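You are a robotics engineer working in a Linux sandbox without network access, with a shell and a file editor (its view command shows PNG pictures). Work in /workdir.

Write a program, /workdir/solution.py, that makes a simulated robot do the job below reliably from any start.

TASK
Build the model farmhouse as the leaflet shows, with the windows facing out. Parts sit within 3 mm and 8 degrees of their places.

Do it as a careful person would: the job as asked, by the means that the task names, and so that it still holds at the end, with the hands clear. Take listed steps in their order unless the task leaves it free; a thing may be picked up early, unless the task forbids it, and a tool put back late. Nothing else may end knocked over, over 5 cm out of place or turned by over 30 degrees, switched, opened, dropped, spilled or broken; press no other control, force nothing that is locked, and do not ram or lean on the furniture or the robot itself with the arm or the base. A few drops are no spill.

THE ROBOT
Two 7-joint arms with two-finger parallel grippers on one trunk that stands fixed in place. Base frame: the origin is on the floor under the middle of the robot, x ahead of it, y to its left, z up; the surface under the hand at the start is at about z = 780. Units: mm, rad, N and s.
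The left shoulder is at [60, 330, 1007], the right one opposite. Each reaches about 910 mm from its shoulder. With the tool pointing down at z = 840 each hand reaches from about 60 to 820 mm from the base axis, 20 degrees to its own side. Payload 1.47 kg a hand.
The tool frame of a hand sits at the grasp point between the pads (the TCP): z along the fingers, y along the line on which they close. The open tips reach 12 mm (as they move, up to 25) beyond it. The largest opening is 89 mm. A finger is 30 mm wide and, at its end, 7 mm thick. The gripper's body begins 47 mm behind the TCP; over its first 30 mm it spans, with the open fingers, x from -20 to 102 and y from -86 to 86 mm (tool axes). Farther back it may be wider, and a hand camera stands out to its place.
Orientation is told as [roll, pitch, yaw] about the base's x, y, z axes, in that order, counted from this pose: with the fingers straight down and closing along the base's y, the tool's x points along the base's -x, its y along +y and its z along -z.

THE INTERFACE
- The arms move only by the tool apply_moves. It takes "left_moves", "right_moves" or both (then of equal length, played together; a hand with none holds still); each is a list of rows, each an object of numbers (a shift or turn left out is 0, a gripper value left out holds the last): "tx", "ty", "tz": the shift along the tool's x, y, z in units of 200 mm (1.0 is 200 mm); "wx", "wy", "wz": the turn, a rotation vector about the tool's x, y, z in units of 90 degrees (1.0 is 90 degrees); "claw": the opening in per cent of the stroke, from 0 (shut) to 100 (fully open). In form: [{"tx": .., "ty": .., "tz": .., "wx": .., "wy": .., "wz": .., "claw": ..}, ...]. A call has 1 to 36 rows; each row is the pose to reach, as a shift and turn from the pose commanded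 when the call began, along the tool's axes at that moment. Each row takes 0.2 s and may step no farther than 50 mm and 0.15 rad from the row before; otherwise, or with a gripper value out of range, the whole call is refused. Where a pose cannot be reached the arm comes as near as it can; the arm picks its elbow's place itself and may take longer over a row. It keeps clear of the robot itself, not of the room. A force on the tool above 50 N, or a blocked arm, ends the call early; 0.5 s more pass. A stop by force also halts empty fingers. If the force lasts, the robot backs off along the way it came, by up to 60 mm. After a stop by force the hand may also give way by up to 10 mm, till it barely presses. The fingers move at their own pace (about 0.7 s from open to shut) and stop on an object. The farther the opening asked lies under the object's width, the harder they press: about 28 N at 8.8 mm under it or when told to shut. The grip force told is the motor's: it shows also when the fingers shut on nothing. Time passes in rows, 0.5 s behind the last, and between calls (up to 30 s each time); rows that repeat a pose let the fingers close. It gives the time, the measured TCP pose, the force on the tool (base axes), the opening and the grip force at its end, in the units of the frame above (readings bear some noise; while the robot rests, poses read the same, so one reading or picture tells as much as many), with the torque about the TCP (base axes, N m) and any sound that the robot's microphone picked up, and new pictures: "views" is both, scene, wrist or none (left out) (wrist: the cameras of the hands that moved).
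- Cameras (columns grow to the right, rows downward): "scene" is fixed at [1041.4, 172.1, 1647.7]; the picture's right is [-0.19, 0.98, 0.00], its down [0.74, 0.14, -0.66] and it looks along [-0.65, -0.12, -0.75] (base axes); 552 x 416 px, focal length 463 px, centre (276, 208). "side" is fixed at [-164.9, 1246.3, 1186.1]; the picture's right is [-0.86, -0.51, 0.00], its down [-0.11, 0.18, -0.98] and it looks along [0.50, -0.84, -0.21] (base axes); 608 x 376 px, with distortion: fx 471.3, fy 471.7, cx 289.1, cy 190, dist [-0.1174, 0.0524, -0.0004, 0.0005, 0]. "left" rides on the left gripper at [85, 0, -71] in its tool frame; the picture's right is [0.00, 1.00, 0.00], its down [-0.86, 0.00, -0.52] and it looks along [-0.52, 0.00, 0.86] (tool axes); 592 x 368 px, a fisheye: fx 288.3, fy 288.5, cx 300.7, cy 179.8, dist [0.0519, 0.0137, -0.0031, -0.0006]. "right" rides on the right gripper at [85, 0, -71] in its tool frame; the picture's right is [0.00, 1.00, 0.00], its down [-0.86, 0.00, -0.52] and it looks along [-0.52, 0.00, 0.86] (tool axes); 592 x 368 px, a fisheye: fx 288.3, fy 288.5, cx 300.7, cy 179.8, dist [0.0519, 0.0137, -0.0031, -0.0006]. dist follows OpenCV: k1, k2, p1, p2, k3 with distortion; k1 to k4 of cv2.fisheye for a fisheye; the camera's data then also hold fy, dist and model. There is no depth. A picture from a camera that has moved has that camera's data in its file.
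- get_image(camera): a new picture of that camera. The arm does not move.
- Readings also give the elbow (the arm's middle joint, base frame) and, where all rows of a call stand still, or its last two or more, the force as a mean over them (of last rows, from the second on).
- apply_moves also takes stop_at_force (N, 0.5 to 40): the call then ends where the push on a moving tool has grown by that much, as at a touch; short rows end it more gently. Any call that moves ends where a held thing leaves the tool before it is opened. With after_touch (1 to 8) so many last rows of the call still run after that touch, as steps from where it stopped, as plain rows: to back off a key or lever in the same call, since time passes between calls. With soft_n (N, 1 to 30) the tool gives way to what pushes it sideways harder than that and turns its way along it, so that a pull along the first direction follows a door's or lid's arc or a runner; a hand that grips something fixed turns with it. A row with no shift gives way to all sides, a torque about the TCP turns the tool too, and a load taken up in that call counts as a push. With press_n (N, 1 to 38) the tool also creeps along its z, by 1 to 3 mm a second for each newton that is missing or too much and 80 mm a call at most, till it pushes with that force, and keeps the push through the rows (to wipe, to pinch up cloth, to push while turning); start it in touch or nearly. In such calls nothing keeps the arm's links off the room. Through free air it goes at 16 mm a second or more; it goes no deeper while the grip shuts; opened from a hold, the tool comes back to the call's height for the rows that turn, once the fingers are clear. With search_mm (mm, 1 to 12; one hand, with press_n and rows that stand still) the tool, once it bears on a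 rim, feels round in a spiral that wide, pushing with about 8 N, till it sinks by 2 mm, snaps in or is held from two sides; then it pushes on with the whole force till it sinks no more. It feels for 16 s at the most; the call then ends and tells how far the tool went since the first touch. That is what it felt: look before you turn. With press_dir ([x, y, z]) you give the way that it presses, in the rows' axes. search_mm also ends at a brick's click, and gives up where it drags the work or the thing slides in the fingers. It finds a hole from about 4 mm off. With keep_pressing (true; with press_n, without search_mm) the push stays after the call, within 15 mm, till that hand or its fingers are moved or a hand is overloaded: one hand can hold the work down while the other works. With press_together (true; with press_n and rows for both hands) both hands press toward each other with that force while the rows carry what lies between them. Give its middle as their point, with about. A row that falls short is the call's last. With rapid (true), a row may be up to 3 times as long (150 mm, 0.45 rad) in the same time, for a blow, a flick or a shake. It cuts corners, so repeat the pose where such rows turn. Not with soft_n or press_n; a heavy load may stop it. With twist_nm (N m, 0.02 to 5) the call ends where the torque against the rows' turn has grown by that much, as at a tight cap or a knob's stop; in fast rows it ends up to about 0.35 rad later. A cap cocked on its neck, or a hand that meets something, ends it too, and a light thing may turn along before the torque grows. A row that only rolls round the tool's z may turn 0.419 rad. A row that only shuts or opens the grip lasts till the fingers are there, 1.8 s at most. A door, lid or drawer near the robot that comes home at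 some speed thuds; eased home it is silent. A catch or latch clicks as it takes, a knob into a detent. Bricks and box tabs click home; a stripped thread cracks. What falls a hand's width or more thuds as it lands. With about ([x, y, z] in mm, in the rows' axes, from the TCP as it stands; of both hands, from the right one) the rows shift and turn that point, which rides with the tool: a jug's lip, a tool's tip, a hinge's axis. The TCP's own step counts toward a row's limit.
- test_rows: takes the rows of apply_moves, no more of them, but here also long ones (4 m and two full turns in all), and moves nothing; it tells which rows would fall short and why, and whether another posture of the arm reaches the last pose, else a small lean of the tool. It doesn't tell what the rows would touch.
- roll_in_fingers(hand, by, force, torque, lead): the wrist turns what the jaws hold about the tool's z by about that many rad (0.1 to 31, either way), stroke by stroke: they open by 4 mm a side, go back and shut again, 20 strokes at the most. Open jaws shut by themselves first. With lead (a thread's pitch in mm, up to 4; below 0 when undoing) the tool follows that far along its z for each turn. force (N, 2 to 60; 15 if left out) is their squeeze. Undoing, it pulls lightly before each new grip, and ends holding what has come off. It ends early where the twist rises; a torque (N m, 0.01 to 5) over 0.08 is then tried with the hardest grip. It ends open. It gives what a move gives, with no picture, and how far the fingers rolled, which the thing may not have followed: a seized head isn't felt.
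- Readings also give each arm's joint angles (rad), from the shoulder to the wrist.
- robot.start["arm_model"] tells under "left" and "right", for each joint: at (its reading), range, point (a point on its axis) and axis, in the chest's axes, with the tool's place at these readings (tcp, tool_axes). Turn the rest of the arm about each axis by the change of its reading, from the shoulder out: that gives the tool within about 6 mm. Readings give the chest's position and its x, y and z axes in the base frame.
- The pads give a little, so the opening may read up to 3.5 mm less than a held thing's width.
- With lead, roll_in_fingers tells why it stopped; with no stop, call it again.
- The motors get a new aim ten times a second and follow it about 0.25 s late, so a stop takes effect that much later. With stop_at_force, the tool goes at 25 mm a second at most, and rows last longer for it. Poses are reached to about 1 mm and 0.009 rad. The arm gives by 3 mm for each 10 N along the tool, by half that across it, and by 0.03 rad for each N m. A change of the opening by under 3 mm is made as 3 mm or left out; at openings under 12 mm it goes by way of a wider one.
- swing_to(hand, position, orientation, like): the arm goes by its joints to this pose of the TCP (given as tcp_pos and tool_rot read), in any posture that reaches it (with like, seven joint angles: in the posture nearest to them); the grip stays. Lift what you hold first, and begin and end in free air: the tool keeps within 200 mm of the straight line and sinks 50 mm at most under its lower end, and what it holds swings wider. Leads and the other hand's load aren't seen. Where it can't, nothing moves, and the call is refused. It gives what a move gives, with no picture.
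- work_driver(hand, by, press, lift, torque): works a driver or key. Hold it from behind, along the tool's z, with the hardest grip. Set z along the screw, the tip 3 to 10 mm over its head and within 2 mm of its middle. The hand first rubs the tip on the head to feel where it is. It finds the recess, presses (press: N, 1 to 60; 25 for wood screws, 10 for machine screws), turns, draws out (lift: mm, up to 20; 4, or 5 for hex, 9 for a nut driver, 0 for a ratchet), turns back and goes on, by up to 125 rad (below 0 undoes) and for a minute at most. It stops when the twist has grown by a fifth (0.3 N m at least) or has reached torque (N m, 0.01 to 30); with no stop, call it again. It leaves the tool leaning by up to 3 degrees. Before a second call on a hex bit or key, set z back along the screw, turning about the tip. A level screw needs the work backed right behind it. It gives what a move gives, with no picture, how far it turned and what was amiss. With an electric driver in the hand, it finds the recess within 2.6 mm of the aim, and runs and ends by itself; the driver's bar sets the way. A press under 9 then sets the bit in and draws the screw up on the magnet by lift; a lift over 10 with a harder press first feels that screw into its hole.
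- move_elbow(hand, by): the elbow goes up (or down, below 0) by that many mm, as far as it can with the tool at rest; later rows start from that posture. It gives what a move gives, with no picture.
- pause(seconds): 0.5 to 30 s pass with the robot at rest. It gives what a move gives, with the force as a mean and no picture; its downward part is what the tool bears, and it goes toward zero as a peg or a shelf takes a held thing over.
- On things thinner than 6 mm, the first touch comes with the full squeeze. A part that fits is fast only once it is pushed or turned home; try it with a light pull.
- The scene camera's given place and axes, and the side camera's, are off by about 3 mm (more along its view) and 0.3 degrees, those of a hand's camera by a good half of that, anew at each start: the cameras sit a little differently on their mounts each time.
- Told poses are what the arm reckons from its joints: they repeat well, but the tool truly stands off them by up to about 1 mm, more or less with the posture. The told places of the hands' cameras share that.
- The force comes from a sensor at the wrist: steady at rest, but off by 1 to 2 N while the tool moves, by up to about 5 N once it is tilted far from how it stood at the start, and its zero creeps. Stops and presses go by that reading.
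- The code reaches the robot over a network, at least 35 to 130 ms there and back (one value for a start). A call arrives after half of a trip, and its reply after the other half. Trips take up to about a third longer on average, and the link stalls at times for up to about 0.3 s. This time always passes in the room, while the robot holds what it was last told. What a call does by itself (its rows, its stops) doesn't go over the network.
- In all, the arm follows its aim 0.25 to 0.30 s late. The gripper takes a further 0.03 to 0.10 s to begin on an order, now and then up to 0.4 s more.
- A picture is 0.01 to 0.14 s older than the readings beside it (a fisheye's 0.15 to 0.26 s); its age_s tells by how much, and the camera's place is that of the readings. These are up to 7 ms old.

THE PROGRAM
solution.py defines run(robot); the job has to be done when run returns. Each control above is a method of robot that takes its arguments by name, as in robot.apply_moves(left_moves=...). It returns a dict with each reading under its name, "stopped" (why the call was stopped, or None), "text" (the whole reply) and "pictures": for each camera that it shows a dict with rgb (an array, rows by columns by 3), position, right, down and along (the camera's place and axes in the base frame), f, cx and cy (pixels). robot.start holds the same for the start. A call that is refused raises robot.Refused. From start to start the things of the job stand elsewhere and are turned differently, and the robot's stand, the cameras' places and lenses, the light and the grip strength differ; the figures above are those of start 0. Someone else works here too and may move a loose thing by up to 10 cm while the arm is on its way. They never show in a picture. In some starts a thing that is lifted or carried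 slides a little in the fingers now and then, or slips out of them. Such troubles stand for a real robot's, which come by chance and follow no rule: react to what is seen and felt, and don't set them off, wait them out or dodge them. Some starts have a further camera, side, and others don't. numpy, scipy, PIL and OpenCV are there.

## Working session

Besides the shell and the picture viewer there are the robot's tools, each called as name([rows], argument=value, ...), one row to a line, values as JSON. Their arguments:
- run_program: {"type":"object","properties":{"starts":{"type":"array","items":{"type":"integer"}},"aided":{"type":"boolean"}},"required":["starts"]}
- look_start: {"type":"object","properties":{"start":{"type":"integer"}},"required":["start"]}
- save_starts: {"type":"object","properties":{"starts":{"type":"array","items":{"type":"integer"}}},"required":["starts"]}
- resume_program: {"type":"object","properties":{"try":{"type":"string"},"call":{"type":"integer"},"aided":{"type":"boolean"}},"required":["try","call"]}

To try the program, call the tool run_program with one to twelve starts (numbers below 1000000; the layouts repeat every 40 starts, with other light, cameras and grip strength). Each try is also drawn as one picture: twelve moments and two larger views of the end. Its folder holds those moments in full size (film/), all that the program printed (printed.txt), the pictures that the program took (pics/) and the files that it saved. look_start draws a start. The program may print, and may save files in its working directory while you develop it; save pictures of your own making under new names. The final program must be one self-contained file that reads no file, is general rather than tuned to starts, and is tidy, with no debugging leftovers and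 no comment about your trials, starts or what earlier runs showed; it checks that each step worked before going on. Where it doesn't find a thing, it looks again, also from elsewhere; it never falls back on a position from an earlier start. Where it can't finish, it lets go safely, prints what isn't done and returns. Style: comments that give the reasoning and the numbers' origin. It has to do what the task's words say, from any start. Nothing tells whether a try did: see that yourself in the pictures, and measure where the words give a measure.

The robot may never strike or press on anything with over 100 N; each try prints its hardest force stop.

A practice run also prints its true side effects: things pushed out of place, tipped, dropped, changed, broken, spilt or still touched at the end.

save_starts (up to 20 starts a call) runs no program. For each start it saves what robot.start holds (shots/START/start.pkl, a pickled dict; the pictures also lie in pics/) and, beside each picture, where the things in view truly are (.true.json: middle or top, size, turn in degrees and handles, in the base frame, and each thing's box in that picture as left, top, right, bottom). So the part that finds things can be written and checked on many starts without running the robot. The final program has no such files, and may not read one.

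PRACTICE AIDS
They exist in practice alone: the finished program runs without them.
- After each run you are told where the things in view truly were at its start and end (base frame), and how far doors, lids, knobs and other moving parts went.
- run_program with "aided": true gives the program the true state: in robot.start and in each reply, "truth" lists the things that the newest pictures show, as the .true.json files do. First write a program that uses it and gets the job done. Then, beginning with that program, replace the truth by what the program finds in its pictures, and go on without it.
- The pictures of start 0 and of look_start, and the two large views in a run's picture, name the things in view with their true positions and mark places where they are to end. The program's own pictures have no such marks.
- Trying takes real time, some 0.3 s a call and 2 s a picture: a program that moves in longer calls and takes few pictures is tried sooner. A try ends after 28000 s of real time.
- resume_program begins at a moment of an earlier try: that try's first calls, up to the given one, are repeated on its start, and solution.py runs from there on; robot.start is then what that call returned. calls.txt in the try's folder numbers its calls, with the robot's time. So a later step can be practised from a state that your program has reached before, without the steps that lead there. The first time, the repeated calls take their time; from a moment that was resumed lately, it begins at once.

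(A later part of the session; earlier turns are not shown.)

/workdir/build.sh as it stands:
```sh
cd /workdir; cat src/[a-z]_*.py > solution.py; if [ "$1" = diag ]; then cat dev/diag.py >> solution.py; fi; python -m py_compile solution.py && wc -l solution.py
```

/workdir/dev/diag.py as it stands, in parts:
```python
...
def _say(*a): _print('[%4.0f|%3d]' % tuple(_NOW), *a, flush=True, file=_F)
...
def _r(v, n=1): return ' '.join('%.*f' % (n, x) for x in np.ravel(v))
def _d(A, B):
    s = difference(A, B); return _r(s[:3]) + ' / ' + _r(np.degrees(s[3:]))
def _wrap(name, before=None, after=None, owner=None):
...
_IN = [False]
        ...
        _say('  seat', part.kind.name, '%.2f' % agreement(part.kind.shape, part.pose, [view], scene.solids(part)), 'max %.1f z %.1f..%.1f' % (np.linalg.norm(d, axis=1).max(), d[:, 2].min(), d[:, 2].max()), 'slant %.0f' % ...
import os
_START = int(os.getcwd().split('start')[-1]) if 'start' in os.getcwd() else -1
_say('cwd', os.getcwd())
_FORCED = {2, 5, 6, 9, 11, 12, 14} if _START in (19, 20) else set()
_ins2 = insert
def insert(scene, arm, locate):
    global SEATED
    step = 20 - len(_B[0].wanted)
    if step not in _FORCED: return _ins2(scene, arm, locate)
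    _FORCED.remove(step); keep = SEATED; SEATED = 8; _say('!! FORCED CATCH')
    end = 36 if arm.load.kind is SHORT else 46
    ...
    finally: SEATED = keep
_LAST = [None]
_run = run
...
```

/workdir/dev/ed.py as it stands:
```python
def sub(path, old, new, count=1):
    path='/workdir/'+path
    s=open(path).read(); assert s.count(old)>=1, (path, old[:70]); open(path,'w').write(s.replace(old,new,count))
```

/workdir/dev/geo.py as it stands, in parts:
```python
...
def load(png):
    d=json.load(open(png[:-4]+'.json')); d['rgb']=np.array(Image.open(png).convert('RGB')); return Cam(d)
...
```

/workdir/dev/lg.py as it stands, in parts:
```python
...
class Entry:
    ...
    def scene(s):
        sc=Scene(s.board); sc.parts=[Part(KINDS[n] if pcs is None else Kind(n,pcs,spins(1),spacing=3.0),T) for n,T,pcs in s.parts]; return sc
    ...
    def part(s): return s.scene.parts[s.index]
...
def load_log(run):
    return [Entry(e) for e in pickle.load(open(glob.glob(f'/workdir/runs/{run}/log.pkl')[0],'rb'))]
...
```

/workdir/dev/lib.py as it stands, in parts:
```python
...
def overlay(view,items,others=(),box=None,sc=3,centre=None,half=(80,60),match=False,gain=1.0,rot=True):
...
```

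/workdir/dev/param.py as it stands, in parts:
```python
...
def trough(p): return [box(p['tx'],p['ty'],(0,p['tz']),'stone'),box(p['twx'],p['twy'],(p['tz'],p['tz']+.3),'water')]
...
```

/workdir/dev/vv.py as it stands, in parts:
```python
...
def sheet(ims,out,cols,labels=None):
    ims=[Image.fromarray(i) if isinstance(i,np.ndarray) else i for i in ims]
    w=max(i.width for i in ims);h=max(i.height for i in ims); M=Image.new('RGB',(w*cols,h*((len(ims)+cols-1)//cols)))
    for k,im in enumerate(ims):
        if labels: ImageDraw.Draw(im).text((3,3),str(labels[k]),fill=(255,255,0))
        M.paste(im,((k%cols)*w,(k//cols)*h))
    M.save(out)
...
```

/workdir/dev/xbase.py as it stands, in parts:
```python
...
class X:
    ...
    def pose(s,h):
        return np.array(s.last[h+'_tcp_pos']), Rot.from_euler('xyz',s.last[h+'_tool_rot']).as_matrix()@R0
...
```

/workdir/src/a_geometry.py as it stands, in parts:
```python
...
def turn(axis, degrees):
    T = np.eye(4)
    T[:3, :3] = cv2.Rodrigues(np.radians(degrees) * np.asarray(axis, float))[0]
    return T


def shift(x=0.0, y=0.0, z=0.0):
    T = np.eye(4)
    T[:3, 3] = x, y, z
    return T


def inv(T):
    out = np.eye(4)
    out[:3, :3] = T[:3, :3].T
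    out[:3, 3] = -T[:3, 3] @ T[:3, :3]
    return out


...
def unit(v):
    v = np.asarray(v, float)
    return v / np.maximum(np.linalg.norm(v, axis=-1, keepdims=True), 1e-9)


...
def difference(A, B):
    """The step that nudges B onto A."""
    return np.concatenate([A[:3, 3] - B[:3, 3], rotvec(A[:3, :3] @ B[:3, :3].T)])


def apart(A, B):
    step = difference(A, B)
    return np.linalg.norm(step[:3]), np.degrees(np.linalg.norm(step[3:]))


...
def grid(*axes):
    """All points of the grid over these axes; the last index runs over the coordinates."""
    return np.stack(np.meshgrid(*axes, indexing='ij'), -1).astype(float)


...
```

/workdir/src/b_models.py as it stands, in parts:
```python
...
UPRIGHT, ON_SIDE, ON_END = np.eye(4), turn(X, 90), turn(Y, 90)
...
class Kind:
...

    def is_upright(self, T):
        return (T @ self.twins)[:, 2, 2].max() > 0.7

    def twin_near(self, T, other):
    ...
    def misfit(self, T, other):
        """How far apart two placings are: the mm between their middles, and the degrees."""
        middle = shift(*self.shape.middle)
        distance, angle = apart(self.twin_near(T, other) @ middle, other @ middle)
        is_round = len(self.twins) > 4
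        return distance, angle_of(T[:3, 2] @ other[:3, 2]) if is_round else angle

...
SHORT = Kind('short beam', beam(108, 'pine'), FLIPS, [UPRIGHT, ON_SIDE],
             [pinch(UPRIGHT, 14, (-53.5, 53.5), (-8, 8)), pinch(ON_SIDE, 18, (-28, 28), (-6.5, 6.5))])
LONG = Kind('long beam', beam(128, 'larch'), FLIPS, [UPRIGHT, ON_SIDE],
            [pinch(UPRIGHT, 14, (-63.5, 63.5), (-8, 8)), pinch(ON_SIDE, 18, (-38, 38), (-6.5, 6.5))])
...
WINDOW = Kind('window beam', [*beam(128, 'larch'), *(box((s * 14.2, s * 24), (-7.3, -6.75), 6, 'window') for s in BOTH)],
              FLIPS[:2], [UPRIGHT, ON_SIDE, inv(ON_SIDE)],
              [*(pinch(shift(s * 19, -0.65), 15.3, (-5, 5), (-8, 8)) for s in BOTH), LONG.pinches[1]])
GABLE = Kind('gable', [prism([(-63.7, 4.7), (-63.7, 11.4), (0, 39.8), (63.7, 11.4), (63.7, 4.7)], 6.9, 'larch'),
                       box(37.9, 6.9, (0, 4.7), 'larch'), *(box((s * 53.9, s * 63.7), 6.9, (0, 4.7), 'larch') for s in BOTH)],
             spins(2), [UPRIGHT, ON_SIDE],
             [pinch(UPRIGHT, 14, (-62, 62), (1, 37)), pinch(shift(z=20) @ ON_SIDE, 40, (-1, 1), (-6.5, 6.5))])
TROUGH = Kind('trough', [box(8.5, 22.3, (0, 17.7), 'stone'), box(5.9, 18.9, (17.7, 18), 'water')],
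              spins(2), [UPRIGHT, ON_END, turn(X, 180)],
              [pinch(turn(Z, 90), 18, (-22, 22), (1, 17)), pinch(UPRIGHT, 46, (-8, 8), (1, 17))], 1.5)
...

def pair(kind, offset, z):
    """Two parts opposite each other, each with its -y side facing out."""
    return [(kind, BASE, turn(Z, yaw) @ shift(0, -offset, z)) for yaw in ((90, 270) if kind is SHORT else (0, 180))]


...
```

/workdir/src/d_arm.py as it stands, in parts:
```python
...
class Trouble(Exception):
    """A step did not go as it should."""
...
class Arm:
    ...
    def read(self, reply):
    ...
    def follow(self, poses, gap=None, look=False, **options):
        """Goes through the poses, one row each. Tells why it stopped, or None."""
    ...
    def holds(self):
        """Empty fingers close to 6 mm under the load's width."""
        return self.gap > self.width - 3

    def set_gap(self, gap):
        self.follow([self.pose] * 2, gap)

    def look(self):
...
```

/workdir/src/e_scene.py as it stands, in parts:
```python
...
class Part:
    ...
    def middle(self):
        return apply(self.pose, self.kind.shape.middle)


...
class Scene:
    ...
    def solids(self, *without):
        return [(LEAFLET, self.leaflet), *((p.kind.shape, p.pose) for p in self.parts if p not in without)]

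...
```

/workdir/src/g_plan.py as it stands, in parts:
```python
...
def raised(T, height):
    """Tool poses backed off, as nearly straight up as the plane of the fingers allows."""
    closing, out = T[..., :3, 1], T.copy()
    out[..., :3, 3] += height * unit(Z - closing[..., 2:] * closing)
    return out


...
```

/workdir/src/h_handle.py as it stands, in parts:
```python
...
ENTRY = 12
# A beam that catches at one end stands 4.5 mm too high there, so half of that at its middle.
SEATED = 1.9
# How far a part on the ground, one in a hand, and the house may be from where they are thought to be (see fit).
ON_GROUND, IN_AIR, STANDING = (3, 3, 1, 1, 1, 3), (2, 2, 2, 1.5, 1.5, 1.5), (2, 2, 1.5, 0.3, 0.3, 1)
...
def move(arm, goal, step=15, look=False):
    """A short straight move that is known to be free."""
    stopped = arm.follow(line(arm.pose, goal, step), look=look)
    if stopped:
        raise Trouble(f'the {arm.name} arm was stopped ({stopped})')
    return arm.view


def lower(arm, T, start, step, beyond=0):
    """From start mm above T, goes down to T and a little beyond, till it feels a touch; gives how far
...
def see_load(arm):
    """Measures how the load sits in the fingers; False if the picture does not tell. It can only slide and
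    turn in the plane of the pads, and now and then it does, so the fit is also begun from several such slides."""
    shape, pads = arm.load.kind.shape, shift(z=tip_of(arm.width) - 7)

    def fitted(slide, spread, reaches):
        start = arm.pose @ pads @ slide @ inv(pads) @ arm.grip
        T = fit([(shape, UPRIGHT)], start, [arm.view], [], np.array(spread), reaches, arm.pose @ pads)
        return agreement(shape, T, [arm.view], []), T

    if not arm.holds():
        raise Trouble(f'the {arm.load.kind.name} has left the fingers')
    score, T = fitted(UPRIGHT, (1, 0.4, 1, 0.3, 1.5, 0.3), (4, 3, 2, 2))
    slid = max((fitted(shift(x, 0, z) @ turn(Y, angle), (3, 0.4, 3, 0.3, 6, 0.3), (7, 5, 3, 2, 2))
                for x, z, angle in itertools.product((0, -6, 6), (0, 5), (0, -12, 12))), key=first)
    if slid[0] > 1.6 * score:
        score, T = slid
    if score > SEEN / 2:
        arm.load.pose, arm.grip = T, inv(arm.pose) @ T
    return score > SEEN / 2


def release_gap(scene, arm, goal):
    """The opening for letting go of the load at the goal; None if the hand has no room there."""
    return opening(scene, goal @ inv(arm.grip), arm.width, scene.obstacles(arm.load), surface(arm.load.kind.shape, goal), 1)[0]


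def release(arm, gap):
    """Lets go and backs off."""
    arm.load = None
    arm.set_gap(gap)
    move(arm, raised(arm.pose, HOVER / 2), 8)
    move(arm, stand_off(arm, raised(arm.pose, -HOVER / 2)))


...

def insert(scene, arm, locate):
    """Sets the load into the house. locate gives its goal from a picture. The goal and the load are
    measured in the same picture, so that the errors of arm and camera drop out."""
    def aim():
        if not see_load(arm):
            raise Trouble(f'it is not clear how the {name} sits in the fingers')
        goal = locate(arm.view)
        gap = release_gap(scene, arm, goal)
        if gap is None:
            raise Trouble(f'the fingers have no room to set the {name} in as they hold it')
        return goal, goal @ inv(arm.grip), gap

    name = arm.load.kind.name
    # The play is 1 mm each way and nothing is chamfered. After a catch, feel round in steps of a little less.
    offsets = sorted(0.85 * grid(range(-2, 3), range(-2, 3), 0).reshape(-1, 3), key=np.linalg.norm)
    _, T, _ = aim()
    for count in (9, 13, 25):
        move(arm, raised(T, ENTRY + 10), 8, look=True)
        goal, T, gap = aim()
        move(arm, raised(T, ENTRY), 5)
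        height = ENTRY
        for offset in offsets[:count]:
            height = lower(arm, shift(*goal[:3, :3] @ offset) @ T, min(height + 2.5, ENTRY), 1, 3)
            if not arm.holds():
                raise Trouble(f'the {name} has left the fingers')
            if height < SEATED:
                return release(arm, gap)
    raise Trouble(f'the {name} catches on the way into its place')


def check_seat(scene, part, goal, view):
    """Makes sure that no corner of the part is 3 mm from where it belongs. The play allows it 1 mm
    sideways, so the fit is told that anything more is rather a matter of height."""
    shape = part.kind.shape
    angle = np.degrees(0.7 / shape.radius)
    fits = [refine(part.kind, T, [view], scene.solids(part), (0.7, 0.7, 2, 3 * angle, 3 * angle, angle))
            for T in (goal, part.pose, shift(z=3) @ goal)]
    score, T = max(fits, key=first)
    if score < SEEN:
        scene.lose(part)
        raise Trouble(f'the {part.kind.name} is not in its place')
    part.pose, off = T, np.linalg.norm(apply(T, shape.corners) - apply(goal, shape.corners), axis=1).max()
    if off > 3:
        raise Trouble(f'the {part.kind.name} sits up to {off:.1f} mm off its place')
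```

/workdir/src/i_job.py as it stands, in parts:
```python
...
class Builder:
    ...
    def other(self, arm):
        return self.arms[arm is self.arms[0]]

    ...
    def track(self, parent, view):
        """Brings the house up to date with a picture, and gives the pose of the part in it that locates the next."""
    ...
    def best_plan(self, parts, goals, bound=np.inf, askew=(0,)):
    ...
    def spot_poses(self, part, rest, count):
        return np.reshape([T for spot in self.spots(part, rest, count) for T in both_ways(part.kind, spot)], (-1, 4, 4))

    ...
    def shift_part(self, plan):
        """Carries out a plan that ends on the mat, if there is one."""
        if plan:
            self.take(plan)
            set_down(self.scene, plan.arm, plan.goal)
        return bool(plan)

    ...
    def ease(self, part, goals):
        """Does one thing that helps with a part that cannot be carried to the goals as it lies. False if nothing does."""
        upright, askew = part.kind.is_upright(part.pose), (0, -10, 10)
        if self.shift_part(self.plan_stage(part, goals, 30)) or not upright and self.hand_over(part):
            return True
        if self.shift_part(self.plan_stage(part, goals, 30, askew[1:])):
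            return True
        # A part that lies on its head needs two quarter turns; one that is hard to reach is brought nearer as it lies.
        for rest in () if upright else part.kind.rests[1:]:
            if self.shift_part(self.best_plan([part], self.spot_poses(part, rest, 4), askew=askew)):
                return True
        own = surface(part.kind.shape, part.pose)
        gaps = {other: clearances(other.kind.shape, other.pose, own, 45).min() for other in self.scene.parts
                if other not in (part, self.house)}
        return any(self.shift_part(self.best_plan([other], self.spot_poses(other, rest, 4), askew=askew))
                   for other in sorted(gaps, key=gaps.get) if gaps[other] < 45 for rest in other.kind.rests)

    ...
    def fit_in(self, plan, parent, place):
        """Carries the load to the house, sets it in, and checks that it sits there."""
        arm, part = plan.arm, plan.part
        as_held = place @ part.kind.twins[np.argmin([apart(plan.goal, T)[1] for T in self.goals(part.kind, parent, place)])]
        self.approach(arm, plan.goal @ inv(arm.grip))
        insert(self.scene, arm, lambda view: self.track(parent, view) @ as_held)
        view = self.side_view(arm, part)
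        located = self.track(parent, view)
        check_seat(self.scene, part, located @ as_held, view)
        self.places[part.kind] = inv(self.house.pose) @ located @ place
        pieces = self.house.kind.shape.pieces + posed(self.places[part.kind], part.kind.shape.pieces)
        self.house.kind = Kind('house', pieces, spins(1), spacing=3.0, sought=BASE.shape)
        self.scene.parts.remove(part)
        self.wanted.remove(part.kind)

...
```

```bash
cd /workdir && python - <<'E'
import sys; sys.path.insert(0,'dev')
from ed import sub
s=open('src/h_handle.py').read()
a=s.index("def insert(scene, arm, locate):"); b=s.index("def check_seat(")
s=s[:a]+'''def feel_rim(arm, T, inward):
    """T, corrected in height by a touch: 5 mm off its place both ways, a log lies on top of the two
    below. That is toward the middle of the house, where a push cannot lever them up."""
    beside = shift(*5 * (inward + np.cross(Z, inward))) @ T
    move(arm, raised(beside, ENTRY + 5), 5)
    error = lower(arm, beside, ENTRY + 5, 1, -4) - COURSE
    T = raised(T, error if abs(error) < 4 else 0)
    move(arm, raised(T, ENTRY + 4), 5)
    return T


def straighten(arm, T):
    """Draws the seated load to the middle of its play, which leaves the next part all of its own."""
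    for _ in range(4):
        step = difference(T, arm.pose)
        if np.linalg.norm(step[:2]) > 0.35 or abs(step[5]) > 0.005:
            move(arm, T)


def insert(scene, arm, locate, middle):
    """Sets the load into the house that has this middle. locate gives its goal from a picture. The goal
    and the load are measured in the same picture, so that the errors of arm and camera drop out."""
    def aim():
        if not see_load(arm):
            raise Trouble(f'it is not clear how the {kind.name} sits in the fingers')
        goal = locate(arm.view)
        gap = release_gap(scene, arm, goal)
        if gap is None:
            raise Trouble(f'the fingers have no room to set the {kind.name} in as they hold it')
        return goal, goal @ inv(arm.grip), gap

    kind = arm.load.kind
    # A log that catches stands a notch's depth too high, and so does the trough. The rest would stand on pins of 8 mm or more.
    seated = COURSE / 4 if kind in (*LOGS, TROUGH) else 4
    # The play is 1 mm each way and nothing is chamfered. After a catch, feel round in steps of a little less.
    offsets = sorted(0.85 * grid(range(-2, 3), range(-2, 3), 0).reshape(-1, 3), key=np.linalg.norm)
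    _, T, _ = aim()
    # With the short lift a log stays in the notch that it has found and draws it along till the other fits too.
    for count, lift in ((9, ENTRY), (9, 2.5), (21, ENTRY)):
        move(arm, raised(T, ENTRY + 10), 8, look=True)
        goal, T, gap = aim()
        if kind in LOGS:
            T = feel_rim(arm, T, unit((middle - goal[:3, 3]) * [1, 1, 0]))
        move(arm, raised(T, ENTRY), 5)
        height = ENTRY
        for offset in offsets[:count]:
            height = lower(arm, shift(*goal[:3, :3] @ offset) @ T, min(height + lift, ENTRY), 1, 4)
            if not arm.holds():
                raise Trouble(f'the {kind.name} has left the fingers')
            if height < seated:
                straighten(arm, raised(T, height + 0.5))
                return release(arm, gap)
    raise Trouble(f'the {kind.name} catches on the way into its place')


'''+s[b:]
open('src/h_handle.py','w').write(s)
sub('src/h_handle.py',"""# A beam that catches at one end stands 4.5 mm too high there, so half of that at its middle.
SEATED = 1.9
""","")
sub('src/h_handle.py',"""    score, T = fitted(UPRIGHT, (1, 0.4, 1, 0.3, 1.5, 0.3), (4, 3, 2, 2))
    slid = max((fitted(shift(x, 0, z) @ turn(Y, angle), (3, 0.4, 3, 0.3, 6, 0.3), (7, 5, 3, 2, 2))
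                for x, z, angle in itertools.product((0, -6, 6), (0, 5), (0, -12, 12))), key=first)
    if slid[0] > 1.6 * score:
        score, T = slid
""","""    def worth(item):
        # A fit that lies farther from what was known has to score better, by up to 60 per cent.
        distance, angle = apart(item[1] @ inv(arm.grip) @ pads, arm.pose @ pads)
        return item[0] / min(1 + distance / 50 + angle / 20, 1.6)

    fits = [fitted(shift(x, 0, z) @ turn(Y, angle), (3, 0.4, 3, 0.3, 6, 0.3), (7, 5, 3, 2, 2))
            for x, z, angle in itertools.product((0, -6, 6), (0, 5), (0, -12, 12))]
    score, T = max(*fits, *(fitted(shift(z=z), (1, 0.4, 1, 0.3, 1.5, 0.3), (4, 3, 2, 2)) for z in (0, 2.5)), key=worth)
""")
sub('src/h_handle.py',"""    if not arm.holds():
        raise Trouble(f'the {arm.load.kind.name} has left the fingers')
    def worth""","""    def worth""")
sub('src/h_handle.py',"""    fits = [fitted(shift(x, 0, z)""","""    if not arm.holds():
        raise Trouble(f'the {arm.load.kind.name} has left the fingers')
    fits = [fitted(shift(x, 0, z)""")
sub('src/b_models.py',"""

def pair(kind, offset, z):""","""LOGS, COURSE = (SHORT, LONG, WINDOW, GABLE), 9


def pair(kind, offset, z):""")
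sub('src/i_job.py',"lambda view: self.track(parent, view) @ as_held)","lambda view: self.track(parent, view) @ as_held, self.house.pose[:3, 3])")
sub('src/d_arm.py',"""        self.follow([self.pose] * 2, gap)
""","""        # A part that skids between the closing fingers counts as having left them, which ends the call.
        if self.follow([self.pose] * 2, gap):
            self.follow([self.pose] * 2, gap)
""")
sub('src/i_job.py',"""        for rest in () if upright else part.kind.rests[1:]:
            if self.shift_part(self.best_plan([part], self.spot_poses(part, rest, 4), askew=askew)):
                return True
""","""        for rest in () if upright else part.kind.rests[1:]:
            poses = self.spot_poses(part, rest, 4)
            changed = [distance > 120 or part.kind.ups_differ(T, part.pose) for T in poses for distance in [part.kind.misfit(T, part.pose)[0]]]
            if self.shift_part(self.best_plan([part], poses[changed], askew=askew)):
                return True
""")
sub('src/i_job.py',"""            changed = [distance > 120 or part.kind.ups_differ(T, part.pose) for T in poses for distance in [part.kind.misfit(T, part.pose)[0]]]
""","""            changed = [apart(T, part.pose)[0] > 120 or not part.kind.same_way_up(T, part.pose) for T in poses]
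""")
sub('src/b_models.py',"""    def is_upright(self, T):
        return (T @ self.twins)[:, 2, 2].max() > 0.7
""","""    def same_way_up(self, T, other):
        return ((T @ self.twins)[:, 2, :3] @ other[2, :3]).max() > 0.7

    def is_upright(self, T):
        return self.same_way_up(T, UPRIGHT)
""")
# diag
d=open('dev/diag.py').read()
a=d.index("import os\n"); b=d.index("_LAST = [None]")
d=d[:a]+'''import os
_START = int(os.getcwd().split('start')[-1]) if 'start' in os.getcwd() else -1
_fr = feel_rim
def feel_rim(arm, T, inward):
    _IN[0] = False
    try: U = _fr(arm, T, inward)
    finally: _IN[0] = True
    _say('  rim %.1f' % (U[2, 3] - T[2, 3])); return U
_wrap('straighten', before=lambda arm, T: (arm.pose, _NOW[1]), after=lambda c, r, arm, T: _say('  straight', _NOW[1] - c[1], _d(c[0], T), '->', _d(arm.pose, T), 'F', _r(arm.force)))
'''+d[b:]
open('dev/diag.py','w').write(d)
E
sed -n '/^def see_load/,/^def release_gap/p' src/h_handle.py; bash build.sh diag
```

```text
def see_load(arm):
    """Measures how the load sits in the fingers; False if the picture does not tell. It can only slide and
    turn in the plane of the pads, and now and then it does, so the fit is also begun from several such slides."""
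    shape, pads = arm.load.kind.shape, shift(z=tip_of(arm.width) - 7)

    def fitted(slide, spread, reaches):
        start = arm.pose @ pads @ slide @ inv(pads) @ arm.grip
        T = fit([(shape, UPRIGHT)], start, [arm.view], [], np.array(spread), reaches, arm.pose @ pads)
        return agreement(shape, T, [arm.view], []), T

    def worth(item):
        # A fit that lies farther from what was known has to score better, by up to 60 per cent.
        distance, angle = apart(item[1] @ inv(arm.grip) @ pads, arm.pose @ pads)
        return item[0] / min(1 + distance / 50 + angle / 20, 1.6)

    if not arm.holds():
        raise Trouble(f'the {arm.load.kind.name} has left the fingers')
    fits = [fitted(shift(x, 0, z) @ turn(Y, angle), (3, 0.4, 3, 0.3, 6, 0.3), (7, 5, 3, 2, 2))
            for x, z, angle in itertools.product((0, -6, 6), (0, 5), (0, -12, 12))]
    score, T = max(*fits, *(fitted(shift(z=z), (1, 0.4, 1, 0.3, 1.5, 0.3), (4, 3, 2, 2)) for z in (0, 2.5)), key=worth)
    if score > SEEN / 2:
        arm.load.pose, arm.grip = T, inv(arm.pose) @ T
    return score > SEEN / 2


def release_gap(scene, arm, goal):
1899 solution.py
```

run_program(starts=[0,1,2,13])

```text
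start 0: the program ran to its end; ended at 905 s after 490 calls; force stops 0; side effects: none; picture: runs/016_start0/film.png
truly, at the start (base frame, mm): farmhouse base middle [447.0, 55.0, 817.0], turned -90.0 degrees; model balcony middle [387.0, -96.0, 800.0], turned 119.0 degrees; model water trough middle [317.0, 23.0, 798.0], turned 38.0 degrees; long beam middle [369.0, 487.0, 798.0], turned 4.0 degrees; long beam middle [357.0, 448.0, 798.0], turned 0.0 degrees; short beam middle [358.0, 325.0, 798.0], turned 0.0 degrees; short beam middle [358.0, 284.0, 798.0], turned 0.0 degrees; window beam middle [467.0, 440.0, 798.0], turned -90.0 degrees; window beam middle [467.0, 275.0, 798.0], turned -90.0 degrees; short beam middle [358.0, 243.0, 798.0], turned 0.0 degrees; short beam middle [358.0, 202.0, 798.0], turned 0.0 degrees; long beam middle [357.0, 407.0, 798.0], turned 0.0 degrees; long beam middle [358.0, 366.0, 798.0], turned 0.0 degrees; short beam middle [555.0, 484.0, 798.0], turned -164.0 degrees; short beam middle [548.0, 309.0, 798.0], turned -66.0 degrees; model gable middle [313.0, -321.0, 809.0], turned -90.0 degrees
truly, at the end (base frame, mm): farmhouse base middle [447.0, 55.0, 817.0], turned -90.0 degrees; model balcony middle [403.0, 55.0, 848.0], turned -90.0 degrees; model water trough middle [410.0, -25.0, 805.0], turned 90.0 degrees; long beam middle [425.0, 55.0, 846.0], turned -90.0 degrees; long beam middle [498.0, 55.0, 846.0], turned -90.0 degrees; short beam middle [460.0, 102.0, 890.0], turned 0.0 degrees; short beam middle [460.0, 10.0, 890.0], turned 0.0 degrees; window beam middle [497.0, 56.0, 864.0], turned 90.0 degrees; window beam middle [424.0, 56.0, 864.0], turned -90.0 degrees; short beam middle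 [460.0, 103.0, 873.0], turned 0.0 degrees; short beam middle [461.0, 11.0, 873.0], turned 0.0 degrees; long beam middle [424.0, 56.0, 881.0], turned -90.0 degrees; long beam middle [496.0, 57.0, 881.0], turned -90.0 degrees; short beam middle [461.0, 102.0, 855.0], turned 180.0 degrees; short beam middle [461.0, 10.0, 855.0], turned 180.0 degrees; model gable middle [496.0, 57.0, 911.0], turned -90.0 degrees
[64] the balcony is not in its place

start 1: the program ran to its end; ended at 1004 s after 550 calls; force stops 0; side effects: none; picture: runs/016_start1/film.png
truly, at the start (base frame, mm): farmhouse base middle [447.0, -143.0, 817.0], turned -90.0 degrees; model balcony middle [435.0, -332.0, 800.0], turned 111.0 degrees; model water trough middle [295.0, -74.0, 798.0], turned 148.0 degrees; long beam middle [358.0, 292.0, 798.0], turned 0.0 degrees; long beam middle [358.0, 251.0, 798.0], turned 0.0 degrees; short beam middle [358.0, 128.0, 798.0], turned 0.0 degrees; short beam middle [358.0, 87.0, 798.0], turned 0.0 degrees; window beam middle [467.0, 242.0, 798.0], turned -90.0 degrees; window beam middle [451.0, 93.0, 798.0], turned -98.0 degrees; short beam middle [358.0, 46.0, 798.0], turned 0.0 degrees; short beam middle [358.0, 5.0, 798.0], turned 0.0 degrees; long beam middle [572.0, 293.0, 787.0], turned -84.0 degrees; long beam middle [358.0, 169.0, 798.0], turned 0.0 degrees; short beam middle [558.0, 172.0, 798.0], turned 173.0 degrees; short beam middle [518.0, 29.0, 798.0], turned -72.0 degrees; model gable middle [311.0, -518.0, 809.0], turned -90.0 degrees
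truly, at the end (base frame, mm): farmhouse base middle [447.0, -142.0, 817.0], turned -90.0 degrees; model balcony middle [403.0, -142.0, 848.0], turned -90.0 degrees; model water trough middle [409.0, -222.0, 805.0], turned 90.0 degrees; long beam middle [425.0, -142.0, 881.0], turned -90.0 degrees; long beam middle [425.0, -142.0, 846.0], turned -90.0 degrees; short beam middle [461.0, -96.0, 890.0], turned 0.0 degrees; short beam middle [461.0, -188.0, 855.0], turned 0.0 degrees; window beam middle [498.0, -143.0, 864.0], turned 90.0 degrees; window beam middle [425.0, -142.0, 864.0], turned -90.0 degrees; short beam middle [461.0, -189.0, 873.0], turned 0.0 degrees; short beam middle [461.0, -96.0, 855.0], turned 0.0 degrees; long beam middle [497.0, -143.0, 881.0], turned 90.0 degrees; long beam middle [497.0, -142.0, 846.0], turned -90.0 degrees; short beam middle [461.0, -97.0, 873.0], turned 180.0 degrees; short beam middle [461.0, -188.0, 890.0], turned 180.0 degrees; model gable middle [497.0, -142.0, 911.0], turned -90.0 degrees
[55] the right arm was stopped on its way (stopped in row 8 (right hand): the held thing left the tool; the commanded pose is now the measured one)
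[441] the house is no longer where it was

start 2: the program ran to its end; ended at 978 s after 499 calls; force stops 0; side effects: none; picture: runs/016_start2/film.png
truly, at the start (base frame, mm): farmhouse base middle [451.0, -100.0, 817.0], turned -90.0 degrees; model balcony middle [287.0, -271.0, 800.0], turned 87.0 degrees; model water trough middle [309.0, -189.0, 798.0], turned -150.0 degrees; long beam middle [362.0, 335.0, 798.0], turned 0.0 degrees; long beam middle [362.0, 294.0, 798.0], turned 0.0 degrees; short beam middle [362.0, 171.0, 798.0], turned 0.0 degrees; short beam middle [362.0, 130.0, 798.0], turned 0.0 degrees; window beam middle [471.0, 285.0, 798.0], turned -90.0 degrees; window beam middle [471.0, 103.0, 798.0], turned 91.0 degrees; short beam middle [362.0, 89.0, 798.0], turned 0.0 degrees; short beam middle [362.0, 48.0, 798.0], turned 0.0 degrees; long beam middle [362.0, 253.0, 798.0], turned 0.0 degrees; long beam middle [362.0, 212.0, 798.0], turned 0.0 degrees; short beam middle [552.0, 268.0, 798.0], turned -70.0 degrees; short beam middle [520.0, 120.0, 798.0], turned -90.0 degrees; model gable middle [315.0, -475.0, 809.0], turned -90.0 degrees
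truly, at the end (base frame, mm): farmhouse base middle [451.0, -100.0, 817.0], turned -90.0 degrees; model balcony middle [406.0, -100.0, 848.0], turned -90.0 degrees; model water trough middle [413.0, -179.0, 805.0], turned -90.0 degrees; long beam middle [428.0, -100.0, 881.0], turned -90.0 degrees; long beam middle [500.0, -100.0, 881.0], turned 90.0 degrees; short beam middle [464.0, -54.0, 890.0], turned 0.0 degrees; short beam middle [464.0, -146.0, 890.0], turned 0.0 degrees; window beam middle [428.0, -100.0, 864.0], turned -90.0 degrees; window beam middle [501.0, -101.0, 864.0], turned 90.0 degrees; short beam middle [465.0, -55.0, 855.0], turned 0.0 degrees; short beam middle [465.0, -147.0, 855.0], turned 0.0 degrees; long beam middle [501.0, -100.0, 846.0], turned -90.0 degrees; long beam middle [429.0, -100.0, 846.0], turned 90.0 degrees; short beam middle [465.0, -147.0, 873.0], turned 180.0 degrees; short beam middle [464.0, -55.0, 873.0], turned 180.0 degrees; model gable middle [428.0, -100.0, 911.0], turned 90.0 degrees

start 13: the program ran to its end; ended at 269 s after 119 calls; force stops 0; side effects: none; picture: runs/016_start13/film.png
truly, at the start (base frame, mm): farmhouse base middle [551.0, -150.0, 817.0], turned -90.0 degrees; model balcony middle [425.0, -335.0, 800.0], turned -90.0 degrees; model water trough middle [490.0, -312.0, 798.0], turned 57.0 degrees; long beam middle [447.0, 291.0, 798.0], turned -166.0 degrees; long beam middle [642.0, 263.0, 798.0], turned -124.0 degrees; short beam middle [462.0, 121.0, 798.0], turned 0.0 degrees; short beam middle [462.0, 80.0, 798.0], turned 0.0 degrees; window beam middle [571.0, 235.0, 798.0], turned -90.0 degrees; window beam middle [571.0, 70.0, 798.0], turned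 -90.0 degrees; short beam middle [443.0, 12.0, 798.0], turned 179.0 degrees; short beam middle [426.0, -177.0, 798.0], turned 123.0 degrees; long beam middle [465.0, 243.0, 798.0], turned -3.0 degrees; long beam middle [462.0, 162.0, 798.0], turned 0.0 degrees; short beam middle [647.0, 151.0, 798.0], turned 174.0 degrees; short beam middle [620.0, 70.0, 798.0], turned -90.0 degrees; model gable middle [415.0, -525.0, 809.0], turned -90.0 degrees
truly, at the end (base frame, mm): farmhouse base middle [551.0, -151.0, 817.0], turned -90.0 degrees; model balcony middle [425.0, -335.0, 800.0], turned -90.0 degrees; model water trough middle [514.0, -231.0, 805.0], turned 90.0 degrees; long beam middle [447.0, 291.0, 798.0], turned -166.0 degrees; long beam middle [642.0, 263.0, 798.0], turned -124.0 degrees; short beam middle [462.0, 121.0, 798.0], turned 0.0 degrees; short beam middle [462.0, 80.0, 798.0], turned 0.0 degrees; window beam middle [571.0, 235.0, 798.0], turned -90.0 degrees; window beam middle [571.0, 70.0, 798.0], turned -90.0 degrees; short beam middle [443.0, 12.0, 798.0], turned 179.0 degrees; short beam middle [426.0, -177.0, 798.0], turned 123.0 degrees; long beam middle [465.0, 243.0, 798.0], turned -3.0 degrees; long beam middle [462.0, 162.0, 798.0], turned 0.0 degrees; short beam middle [647.0, 151.0, 798.0], turned 174.0 degrees; short beam middle [620.0, 70.0, 798.0], turned -90.0 degrees; model gable middle [415.0, -525.0, 809.0], turned -90.0 degrees
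[54] the trough sits up to 3.7 mm off its place
[56] the trough is no longer where it was
[117] no way was found to bring a trough to its place
[117] no way was found to bring a trough to its place
[117] no way was found to bring a trough to its place
[117] no way was found to bring a trough to its place
[117] no way was found to bring a trough to its place
[117] no way was found to bring a trough to its place
[117] no way was found to bring a trough to its place
[117] no way was found to bring a trough to its place
[117] no way was found to bring a trough to its place
[117] no way was found to bring a trough to its place
[117] Not done: the trough could not be set in. Still to be set in: trough, balcony, long beam, long beam, short beam, short beam, window beam, window beam, short beam, short beam, long beam, long beam, short beam, short beam, gable, gable, roof, turret, chimney, spire.
```

```bash
cd /workdir && python dev/summ.py 016; cut -c1-140 runs/016_start13/diag.txt | head -30; grep -h "rim\|straight" runs/016_start2/diag.txt | cut -c12-110 | head -40
```

```text
== 0: 20 placed: tr0.2 ba1.0x2g2 lo0.6x4 lo0.1x2 sh-2.7 sh-3.7 wi0.3 wi0.7 sh-0.1 sh0.4x2 lo0.7 lo0.8x3 sh0.5x2 sh0.3 ga0.6 ga0.5 ro1.2 tu-0.7x8 ch-0.4x2 sp0.4
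    [ 140| 64] !! the balcony is not in its place
    [ 797|431]   load 0.14 -1.0 -0.1 1.5 / -0.0 -0.1 0.0 gap 20.1
    [ 800|432]   load 0.16 0.1 0.0 0.0 / 0.0 0.1 -0.0 gap 20.1
    [ 905|490] END real 1127 cpu 70
== 1: 20 placed: tr0.4 ba0.8g2 lo0.7 lo0.5 sh-3.2 sh-1.0 wi0.6x6 wi0.8 sh0.6 sh0.3 lo0.6x3 lo0.3x2g3 sh0.5x3 sh0.6 ga1.3 ga0.3x2 ro-0.3g2 tu0.7 ch-1.5 sp0.5
    [ 128| 55]   STOPPED stopped in row 8 (right hand): the held thing left the tool; the commanded pose is now the measured one
    [ 128| 55] !! the right arm was stopped on its way (stopped in row 8 (right hand): the held thing left the tool; the commanded pose is now the measure
    [ 331|176]   load 0.42 -1.0 -0.1 6.4 / -0.0 2.2 0.1 gap 15.2
    [ 536|289] EASE long beam 571 293 786 up -0.00 1.00 0.00
    [ 724|393]   load 0.42 -5.1 0.3 12.9 / 0.1 9.6 -0.2 gap 14.0
    [ 810|441] !! the house is no longer where it was
    [1004|550] END real 1284 cpu 76
== 2: 20 placed: tr0.4 ba0.8 lo0.1 lo0.0 sh0.3 sh-3.2 wi0.8x2 wi0.4x5 sh0.4 sh0.2 lo0.5x3 lo1.0x8 sh0.4x3 sh0.4x2 ga0.3 ga0.1g3 ro0.4 tu-0.5 ch-0.8 sp1.5
    [ 740|369] EASE gable 399 -588 788 up -0.00 1.00 -0.00
    [ 787|390]   load 0.22 -1.1 0.1 1.5 / 0.0 -1.7 0.0 gap 14.1
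    [ 889|448]   load 0.21 -1.5 0.2 1.1 / -0.1 -0.2 -0.0 gap 19.5
    [ 892|449]   load 0.21 -0.3 -0.0 0.4 / 0.0 0.4 -0.0 gap 19.5
    [ 958|486]   load 0.43 1.0 -0.0 -0.4 / 0.1 -3.7 0.0 gap 24.9
    [ 973|497]   seat spire 0.56 max 2.5 z 1.1..1.5 slant 45
    [ 978|499] END real 1225 cpu 77
== 13: 0 placed: 
    [ 127| 54]   seat trough 0.35 max 3.7 z -2.8..0.2 slant 43
    [ 127| 54] !! the trough sits up to 3.7 mm off its place
    [ 132| 56] !! the trough is no longer where it was
    [ 142| 63] FIND 3 views; missing ['trough']
    [ 184| 89] FIND 12 views; missing ['trough']
    [ 237|117] EASE trough 575 -464 800 up 0.00 -0.10 -1.00
    [ 237|117] !! no way was found to bring a trough to its place
    [ 237|117] EASE trough 575 -464 800 up 0.00 -0.10 -1.00
    [ 237|117] !! no way was found to bring a trough to its place
    [ 237|117] EASE trough 575 -464 800 up 0.00 -0.10 -1.00
    ...
    [ 237|117] !! no way was found to bring a trough to its place
    [ 237|117] !! Not done: the trough could not be set in. Still to be set in: trough, balcony, long beam, long beam, short beam, short beam, window beam
    [ 269|119] END real 703 cpu 406
[  49| 28] FIND 12 views; missing []
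[  82| 30] GRASP right trough at 490 -313 798 cost 1.1 gap 54 tilt 0/0 lean 0 tip 4 0 6 -> 513 -231 796 real 152
[  87| 32]   confirm trough 0.48 0.9 1.0 0.9 / -0.8 0.4 -0.2
[  91| 34]   lower -0.0 off -0.1 -0.4 0.0 / -0.3 -0.1 -0.1 F 0.4 0.2 -0.6 -
[  97| 38]   load 0.42 -0.6 0.0 0.7 / 0.0 1.3 -0.1 gap 45.9
[  97| 38]   track 0.75 0.0 -0.0 -0.0 / -0.0 -0.0 0.0
[  99| 39]   load 0.36 1.1 0.0 -0.7 / 0.0 1.6 -0.0 gap 45.9
[  99| 39]   track 0.73 0.2 0.4 0.1 / 0.1 -0.1 0.0
[ 103| 41]   peck 3.5 tool-xy 0.5 0.2 yaw 0.1 row 13
[ 106| 42]   peck 5.1 tool-xy -1.3 0.1 yaw 0.1 row 12
[ 110| 43]   peck 4.1 tool-xy 0.5 0.5 yaw 0.1 row 13
[ 113| 44]   peck 4.2 tool-xy -0.3 -0.8 yaw 0.1 row 14
[ 117| 45]   peck 0.8 tool-xy 0.8 0.0 yaw -0.3 row 17
[ 120| 49]   straight 4 0.0 0.8 -0.5 / 0.0 0.3 -0.3 -> 0.7 -0.4 -0.1 / 0.3 0.3 -0.3 F -0.2 1.1 -0.5
[ 127| 54]   track 0.00 0.0 0.0 0.0 / 0.0 0.0 0.0
[ 127| 54]   seat trough 0.35 max 3.7 z -2.8..0.2 slant 43
[ 127| 54] !! the trough sits up to 3.7 mm off its place
[ 127| 54] GRASP right trough at 513 -231 804 cost 0.7 gap 54 tilt 9/0 lean 0 tip -4 0 8 -> 513 -230 796 real 220
[ 132| 56]   confirm trough 0.22 0.0 0.0 0.0 / 0.0 0.0 0.0
[ 132| 56] !! the trough is no longer where it was
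[ 142| 63] FIND 3 views; missing ['trough']
[ 184| 89] FIND 12 views; missing ['trough']
[ 237|117] FIND 12 views; missing []
[ 237|117] EASE trough 575 -464 800 up 0.00 -0.10 -1.00
[ 237|117] HANDOVER? trough
[ 237|117] !! no way was found to bring a trough to its place
[ 237|117] EASE trough 575 -464 800 up 0.00 -0.10 -1.00
[ 237|117] HANDOVER? trough
[ 237|117] !! no way was found to bring a trough to its place
[ 237|117] EASE trough 575 -464 800 up 0.00 -0.10 -1.00
  straight 0 0.3 0.1 -0.5 / -0.0 0.1 -0.3 -> 0.3 0.1 -0.5 / -0.0 0.1 -0.3 F 0.1 -0.1 0.5
  straight 0 0.0 0.1 -0.5 / 0.2 -0.3 -0.0 -> 0.0 0.1 -0.5 / 0.2 -0.3 -0.0 F -0.1 0.2 0.8
  rim -0.3
  straight 1 1.1 0.2 -0.5 / 0.0 0.1 -0.0 -> -0.2 0.3 -0.6 / 0.1 -0.0 0.1 F 0.7 -0.2 -0.3
  rim -0.9
  straight 2 0.1 0.4 -0.5 / 0.3 0.2 -0.1 -> 0.0 0.2 0.0 / -0.3 0.2 -0.1 F 1.7 1.1 -0.5
  rim 0.0
  straight 1 0.7 -0.5 -0.5 / 0.2 -0.0 -0.2 -> -0.2 0.2 -0.4 / 0.2 -0.0 -0.2 F -0.1 0.0 -0.2
  rim 3.2
  straight 1 0.1 0.0 -0.5 / -0.0 0.0 0.3 -> -0.1 0.0 -0.2 / -0.5 -0.2 -0.2 F -0.2 -0.3 0.3
  rim -0.7
  straight 4 0.2 0.4 -0.5 / 0.2 0.2 -0.3 -> -0.3 -1.2 -0.1 / 0.1 0.2 -0.2 F -0.1 -0.4 0.3
  rim -1.8
  straight 4 -0.3 0.3 -0.5 / -0.2 0.3 0.2 -> 0.2 -0.6 0.8 / 0.1 -0.1 0.2 F -0.4 -0.7 0.2
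  rim 0.2
  straight 3 0.6 -0.1 -0.5 / -0.3 -0.0 0.0 -> -0.2 -0.0 -0.4 / 0.2 0.2 0.0 F 0.0 -1.3 0.6
  rim -0.6
  straight 1 0.5 0.1 -0.5 / 0.4 -0.0 -0.2 -> 0.0 -0.3 -0.5 / -0.3 0.1 -0.2 F 0.2 -1.0 0.2
  rim -0.1
  straight 4 -0.7 0.5 -0.5 / -0.4 -0.3 0.1 -> -0.1 -0.1 0.3 / -0.1 0.1 0.1 F 0.4 -0.8 0.3
  rim 0.3
  straight 2 1.0 0.6 -0.5 / -0.3 -0.2 0.1 -> 0.2 0.0 0.1 / 0.1 0.1 0.2 F -0.5 -0.8 0.1
  rim -0.3
  straight 4 0.4 -0.9 -0.5 / 0.1 0.1 0.2 -> 0.6 -0.4 0.4 / 0.1 0.1 0.2 F 0.0 -1.0 0.3
  rim -0.8
  straight 4 -0.9 -0.0 -0.5 / 0.1 0.1 -0.2 -> -0.4 0.6 0.5 / -0.3 -0.2 0.3 F 0.0 -0.4 -0.7
  rim 0.0
  straight 4 0.3 0.5 -0.5 / 0.3 0.1 0.0 -> -0.3 0.2 0.0 / -0.1 -0.1 -0.1 F -0.1 -0.1 -0.7
  rim -0.4
  straight 4 0.8 0.1 -0.5 / -0.1 0.2 -0.1 -> -0.9 0.0 0.2 / -0.1 0.2 -0.1 F 0.1 -1.1 -0.1
  straight 3 0.5 -0.1 -0.5 / -0.1 0.3 -0.3 -> -0.1 0.3 -0.3 / -0.4 0.1 0.1 F -0.2 -0.2 -0.6
  straight 1 -0.3 -0.2 -0.5 / -0.5 -0.0 0.4 -> -0.2 -0.3 -0.5 / -0.1 0.4 -0.2 F -0.6 -0.3 -0.4
  straight 4 -0.3 0.4 -0.5 / -0.1 0.0 0.1 -> 0.0 -0.6 0.5 / 0.2 -0.2 -0.4 F -0.4 0.0 -0.3
  straight 4 0.6 0.6 -0.5 / -0.1 0.0 0.3 -> 0.2 0.5 0.1 / -0.1 0.0 0.3 F -0.1 -0.5 -0.6
```

View /workdir/runs/016_start1/film.png

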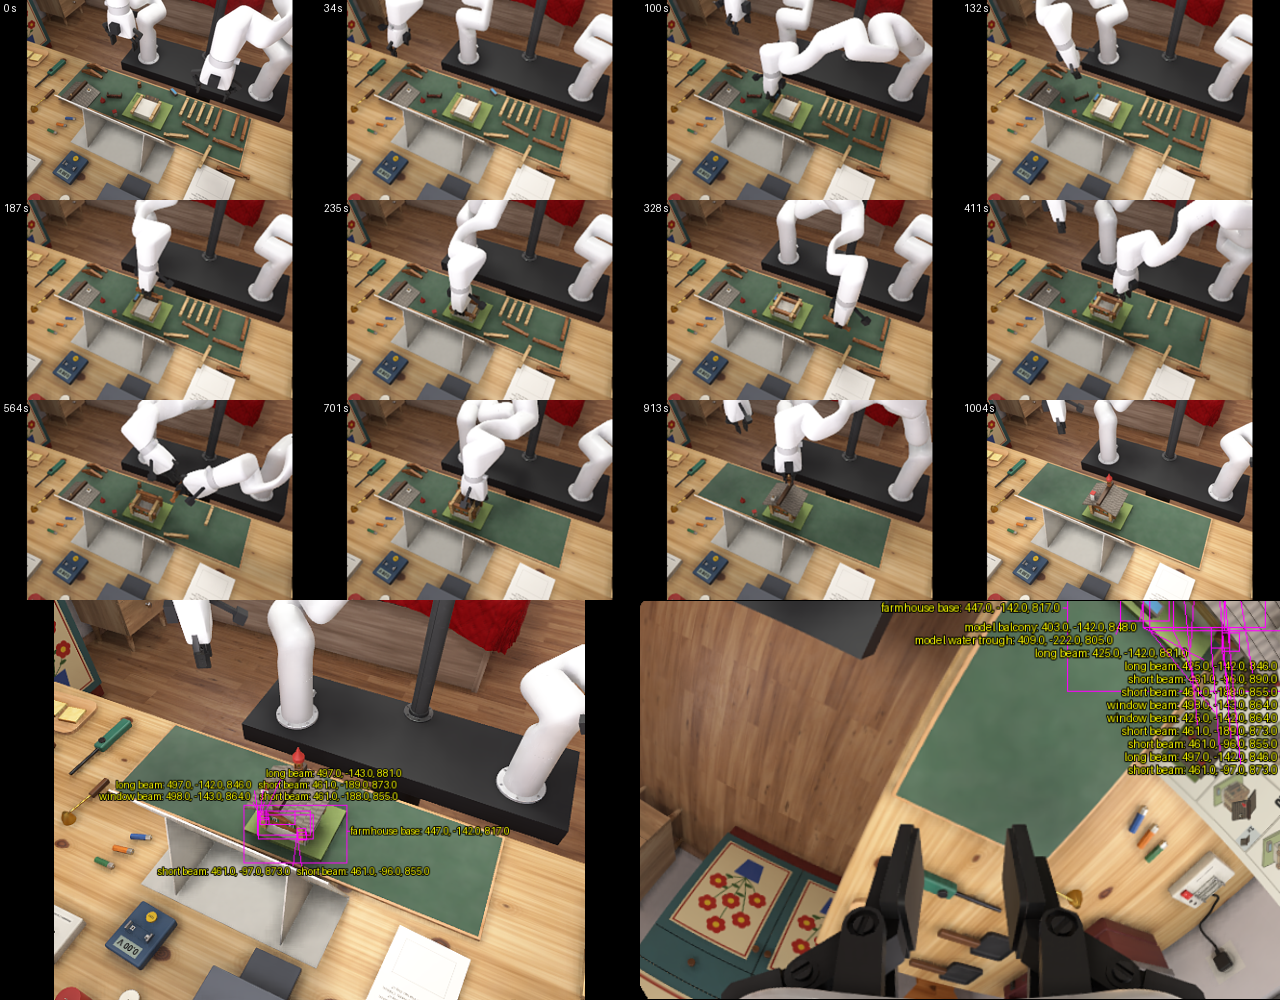

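```bash
cd /workdir/dev && rm -f /tmp/a.png && cut -c1-130 ../runs/016_start0/diag.txt | sed -n 12,36p; cat > /tmp/v.py <<'E'
import sys; sys.path.insert(0,'/workdir/dev')
from lg import *
ims=[];lab=[]
for run,c,what in (('016_start13',54,'seat'),('016_start13',56,'confirm'),('016_start0',64,'seat')):
    L=load_log(run)
    e=[e for e in L if e.call==c and e.what==what][0]; v=e.view
    T=e.goal if what=='seat' else e.part.pose
    ims.append(overlay(v,[(e.part.kind.shape,T)],e.scene.solids(e.part),centre=e.part.middle,half=(110,110),sc=2,gain=1.0)); lab.append(f'{c} {what}')
sheet(ims,'/tmp/a.png',3,lab)
E
python /tmp/v.py
```

```text
[ 103| 44]   seat trough 0.37 max 1.4 z -0.1..1.0 slant 46
[ 103| 44] PLACED trough seen off by 0.9 -0.0 0.5 / -0.9 -1.4 0.3 house 462.0 54.5 790.2 -90.0
[ 103| 44] GRASP left balcony at 387 -96 800 cost 0.8 gap 80 tilt 0/0 lean 0 tip 0 0 9 -> 404 54 838 real 168
[ 106| 46]   confirm balcony 0.61 -0.2 -0.5 1.6 / -0.3 0.7 -0.1
[ 111| 48]   lower 0.3 off -0.4 -0.9 0.0 / 0.1 0.1 0.1 F -0.2 0.4 0.1 -
[ 120| 52]   load 0.58 0.5 -0.0 0.4 / 0.1 -0.7 -0.2 gap 72.1
[ 120| 52]   track 0.72 -0.0 0.0 -0.0 / 0.0 0.0 -0.0
[ 122| 53]   load 0.57 -0.0 -0.0 -0.0 / -0.0 0.0 -0.0 gap 72.1
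[ 122| 53]   track 0.72 -0.3 -0.4 0.0 / -0.1 0.2 -0.1
[ 127| 55]   peck 0.9 tool-xy 0.0 -0.7 yaw -0.0 row 17
[ 131| 59]   straight 4 0.0 0.7 -0.5 / -0.2 -0.1 -0.0 -> -0.6 0.3 -0.7 / -0.3 -0.1 0.1 F 1.0 -0.1 -0.1
[ 140| 64]   track 0.00 0.0 0.0 0.0 / 0.0 0.0 0.0
[ 140| 64]   seat balcony 0.30 max 1.1 z 0.5..0.9 slant 46
[ 140| 64] !! the balcony is not in its place
[ 154| 72] FIND 3 views; missing []
[ 154| 72] GRASP right balcony at 404 55 849 cost 0.5 gap 80 tilt 0/0 lean 0 tip 0 0 9 -> 404 55 838 real 233
[ 156| 74]   confirm balcony 0.59 -0.5 0.5 -0.4 / 0.5 0.2 -0.2
[ 161| 76]   lower -0.2 off 0.5 0.1 0.0 / -0.1 0.0 -0.1 F -0.1 0.2 -0.2 -
[ 166| 80]   load 0.54 0.3 -0.0 0.4 / 0.2 -0.8 -0.2 gap 72.1
[ 166| 80]   track 0.73 -0.0 0.0 -0.0 / 0.0 -0.0 -0.0
[ 168| 81]   load 0.49 0.1 -0.0 -0.0 / 0.0 -0.3 -0.0 gap 72.1
[ 168| 81]   track 0.71 -0.0 -0.1 0.1 / 0.0 0.1 0.0
[ 173| 83]   peck 1.0 tool-xy -0.1 0.1 yaw -0.2 row 16
[ 173| 83]   straight 0 -0.1 -0.1 -0.5 / 0.1 -0.3 -0.2 -> -0.1 -0.1 -0.5 / 0.1 -0.3 -0.2 F 0.0 0.3 0.0
[ 181| 88]   track 0.63 -0.7 -0.0 0.2 / -0.0 -0.1 0.1
```

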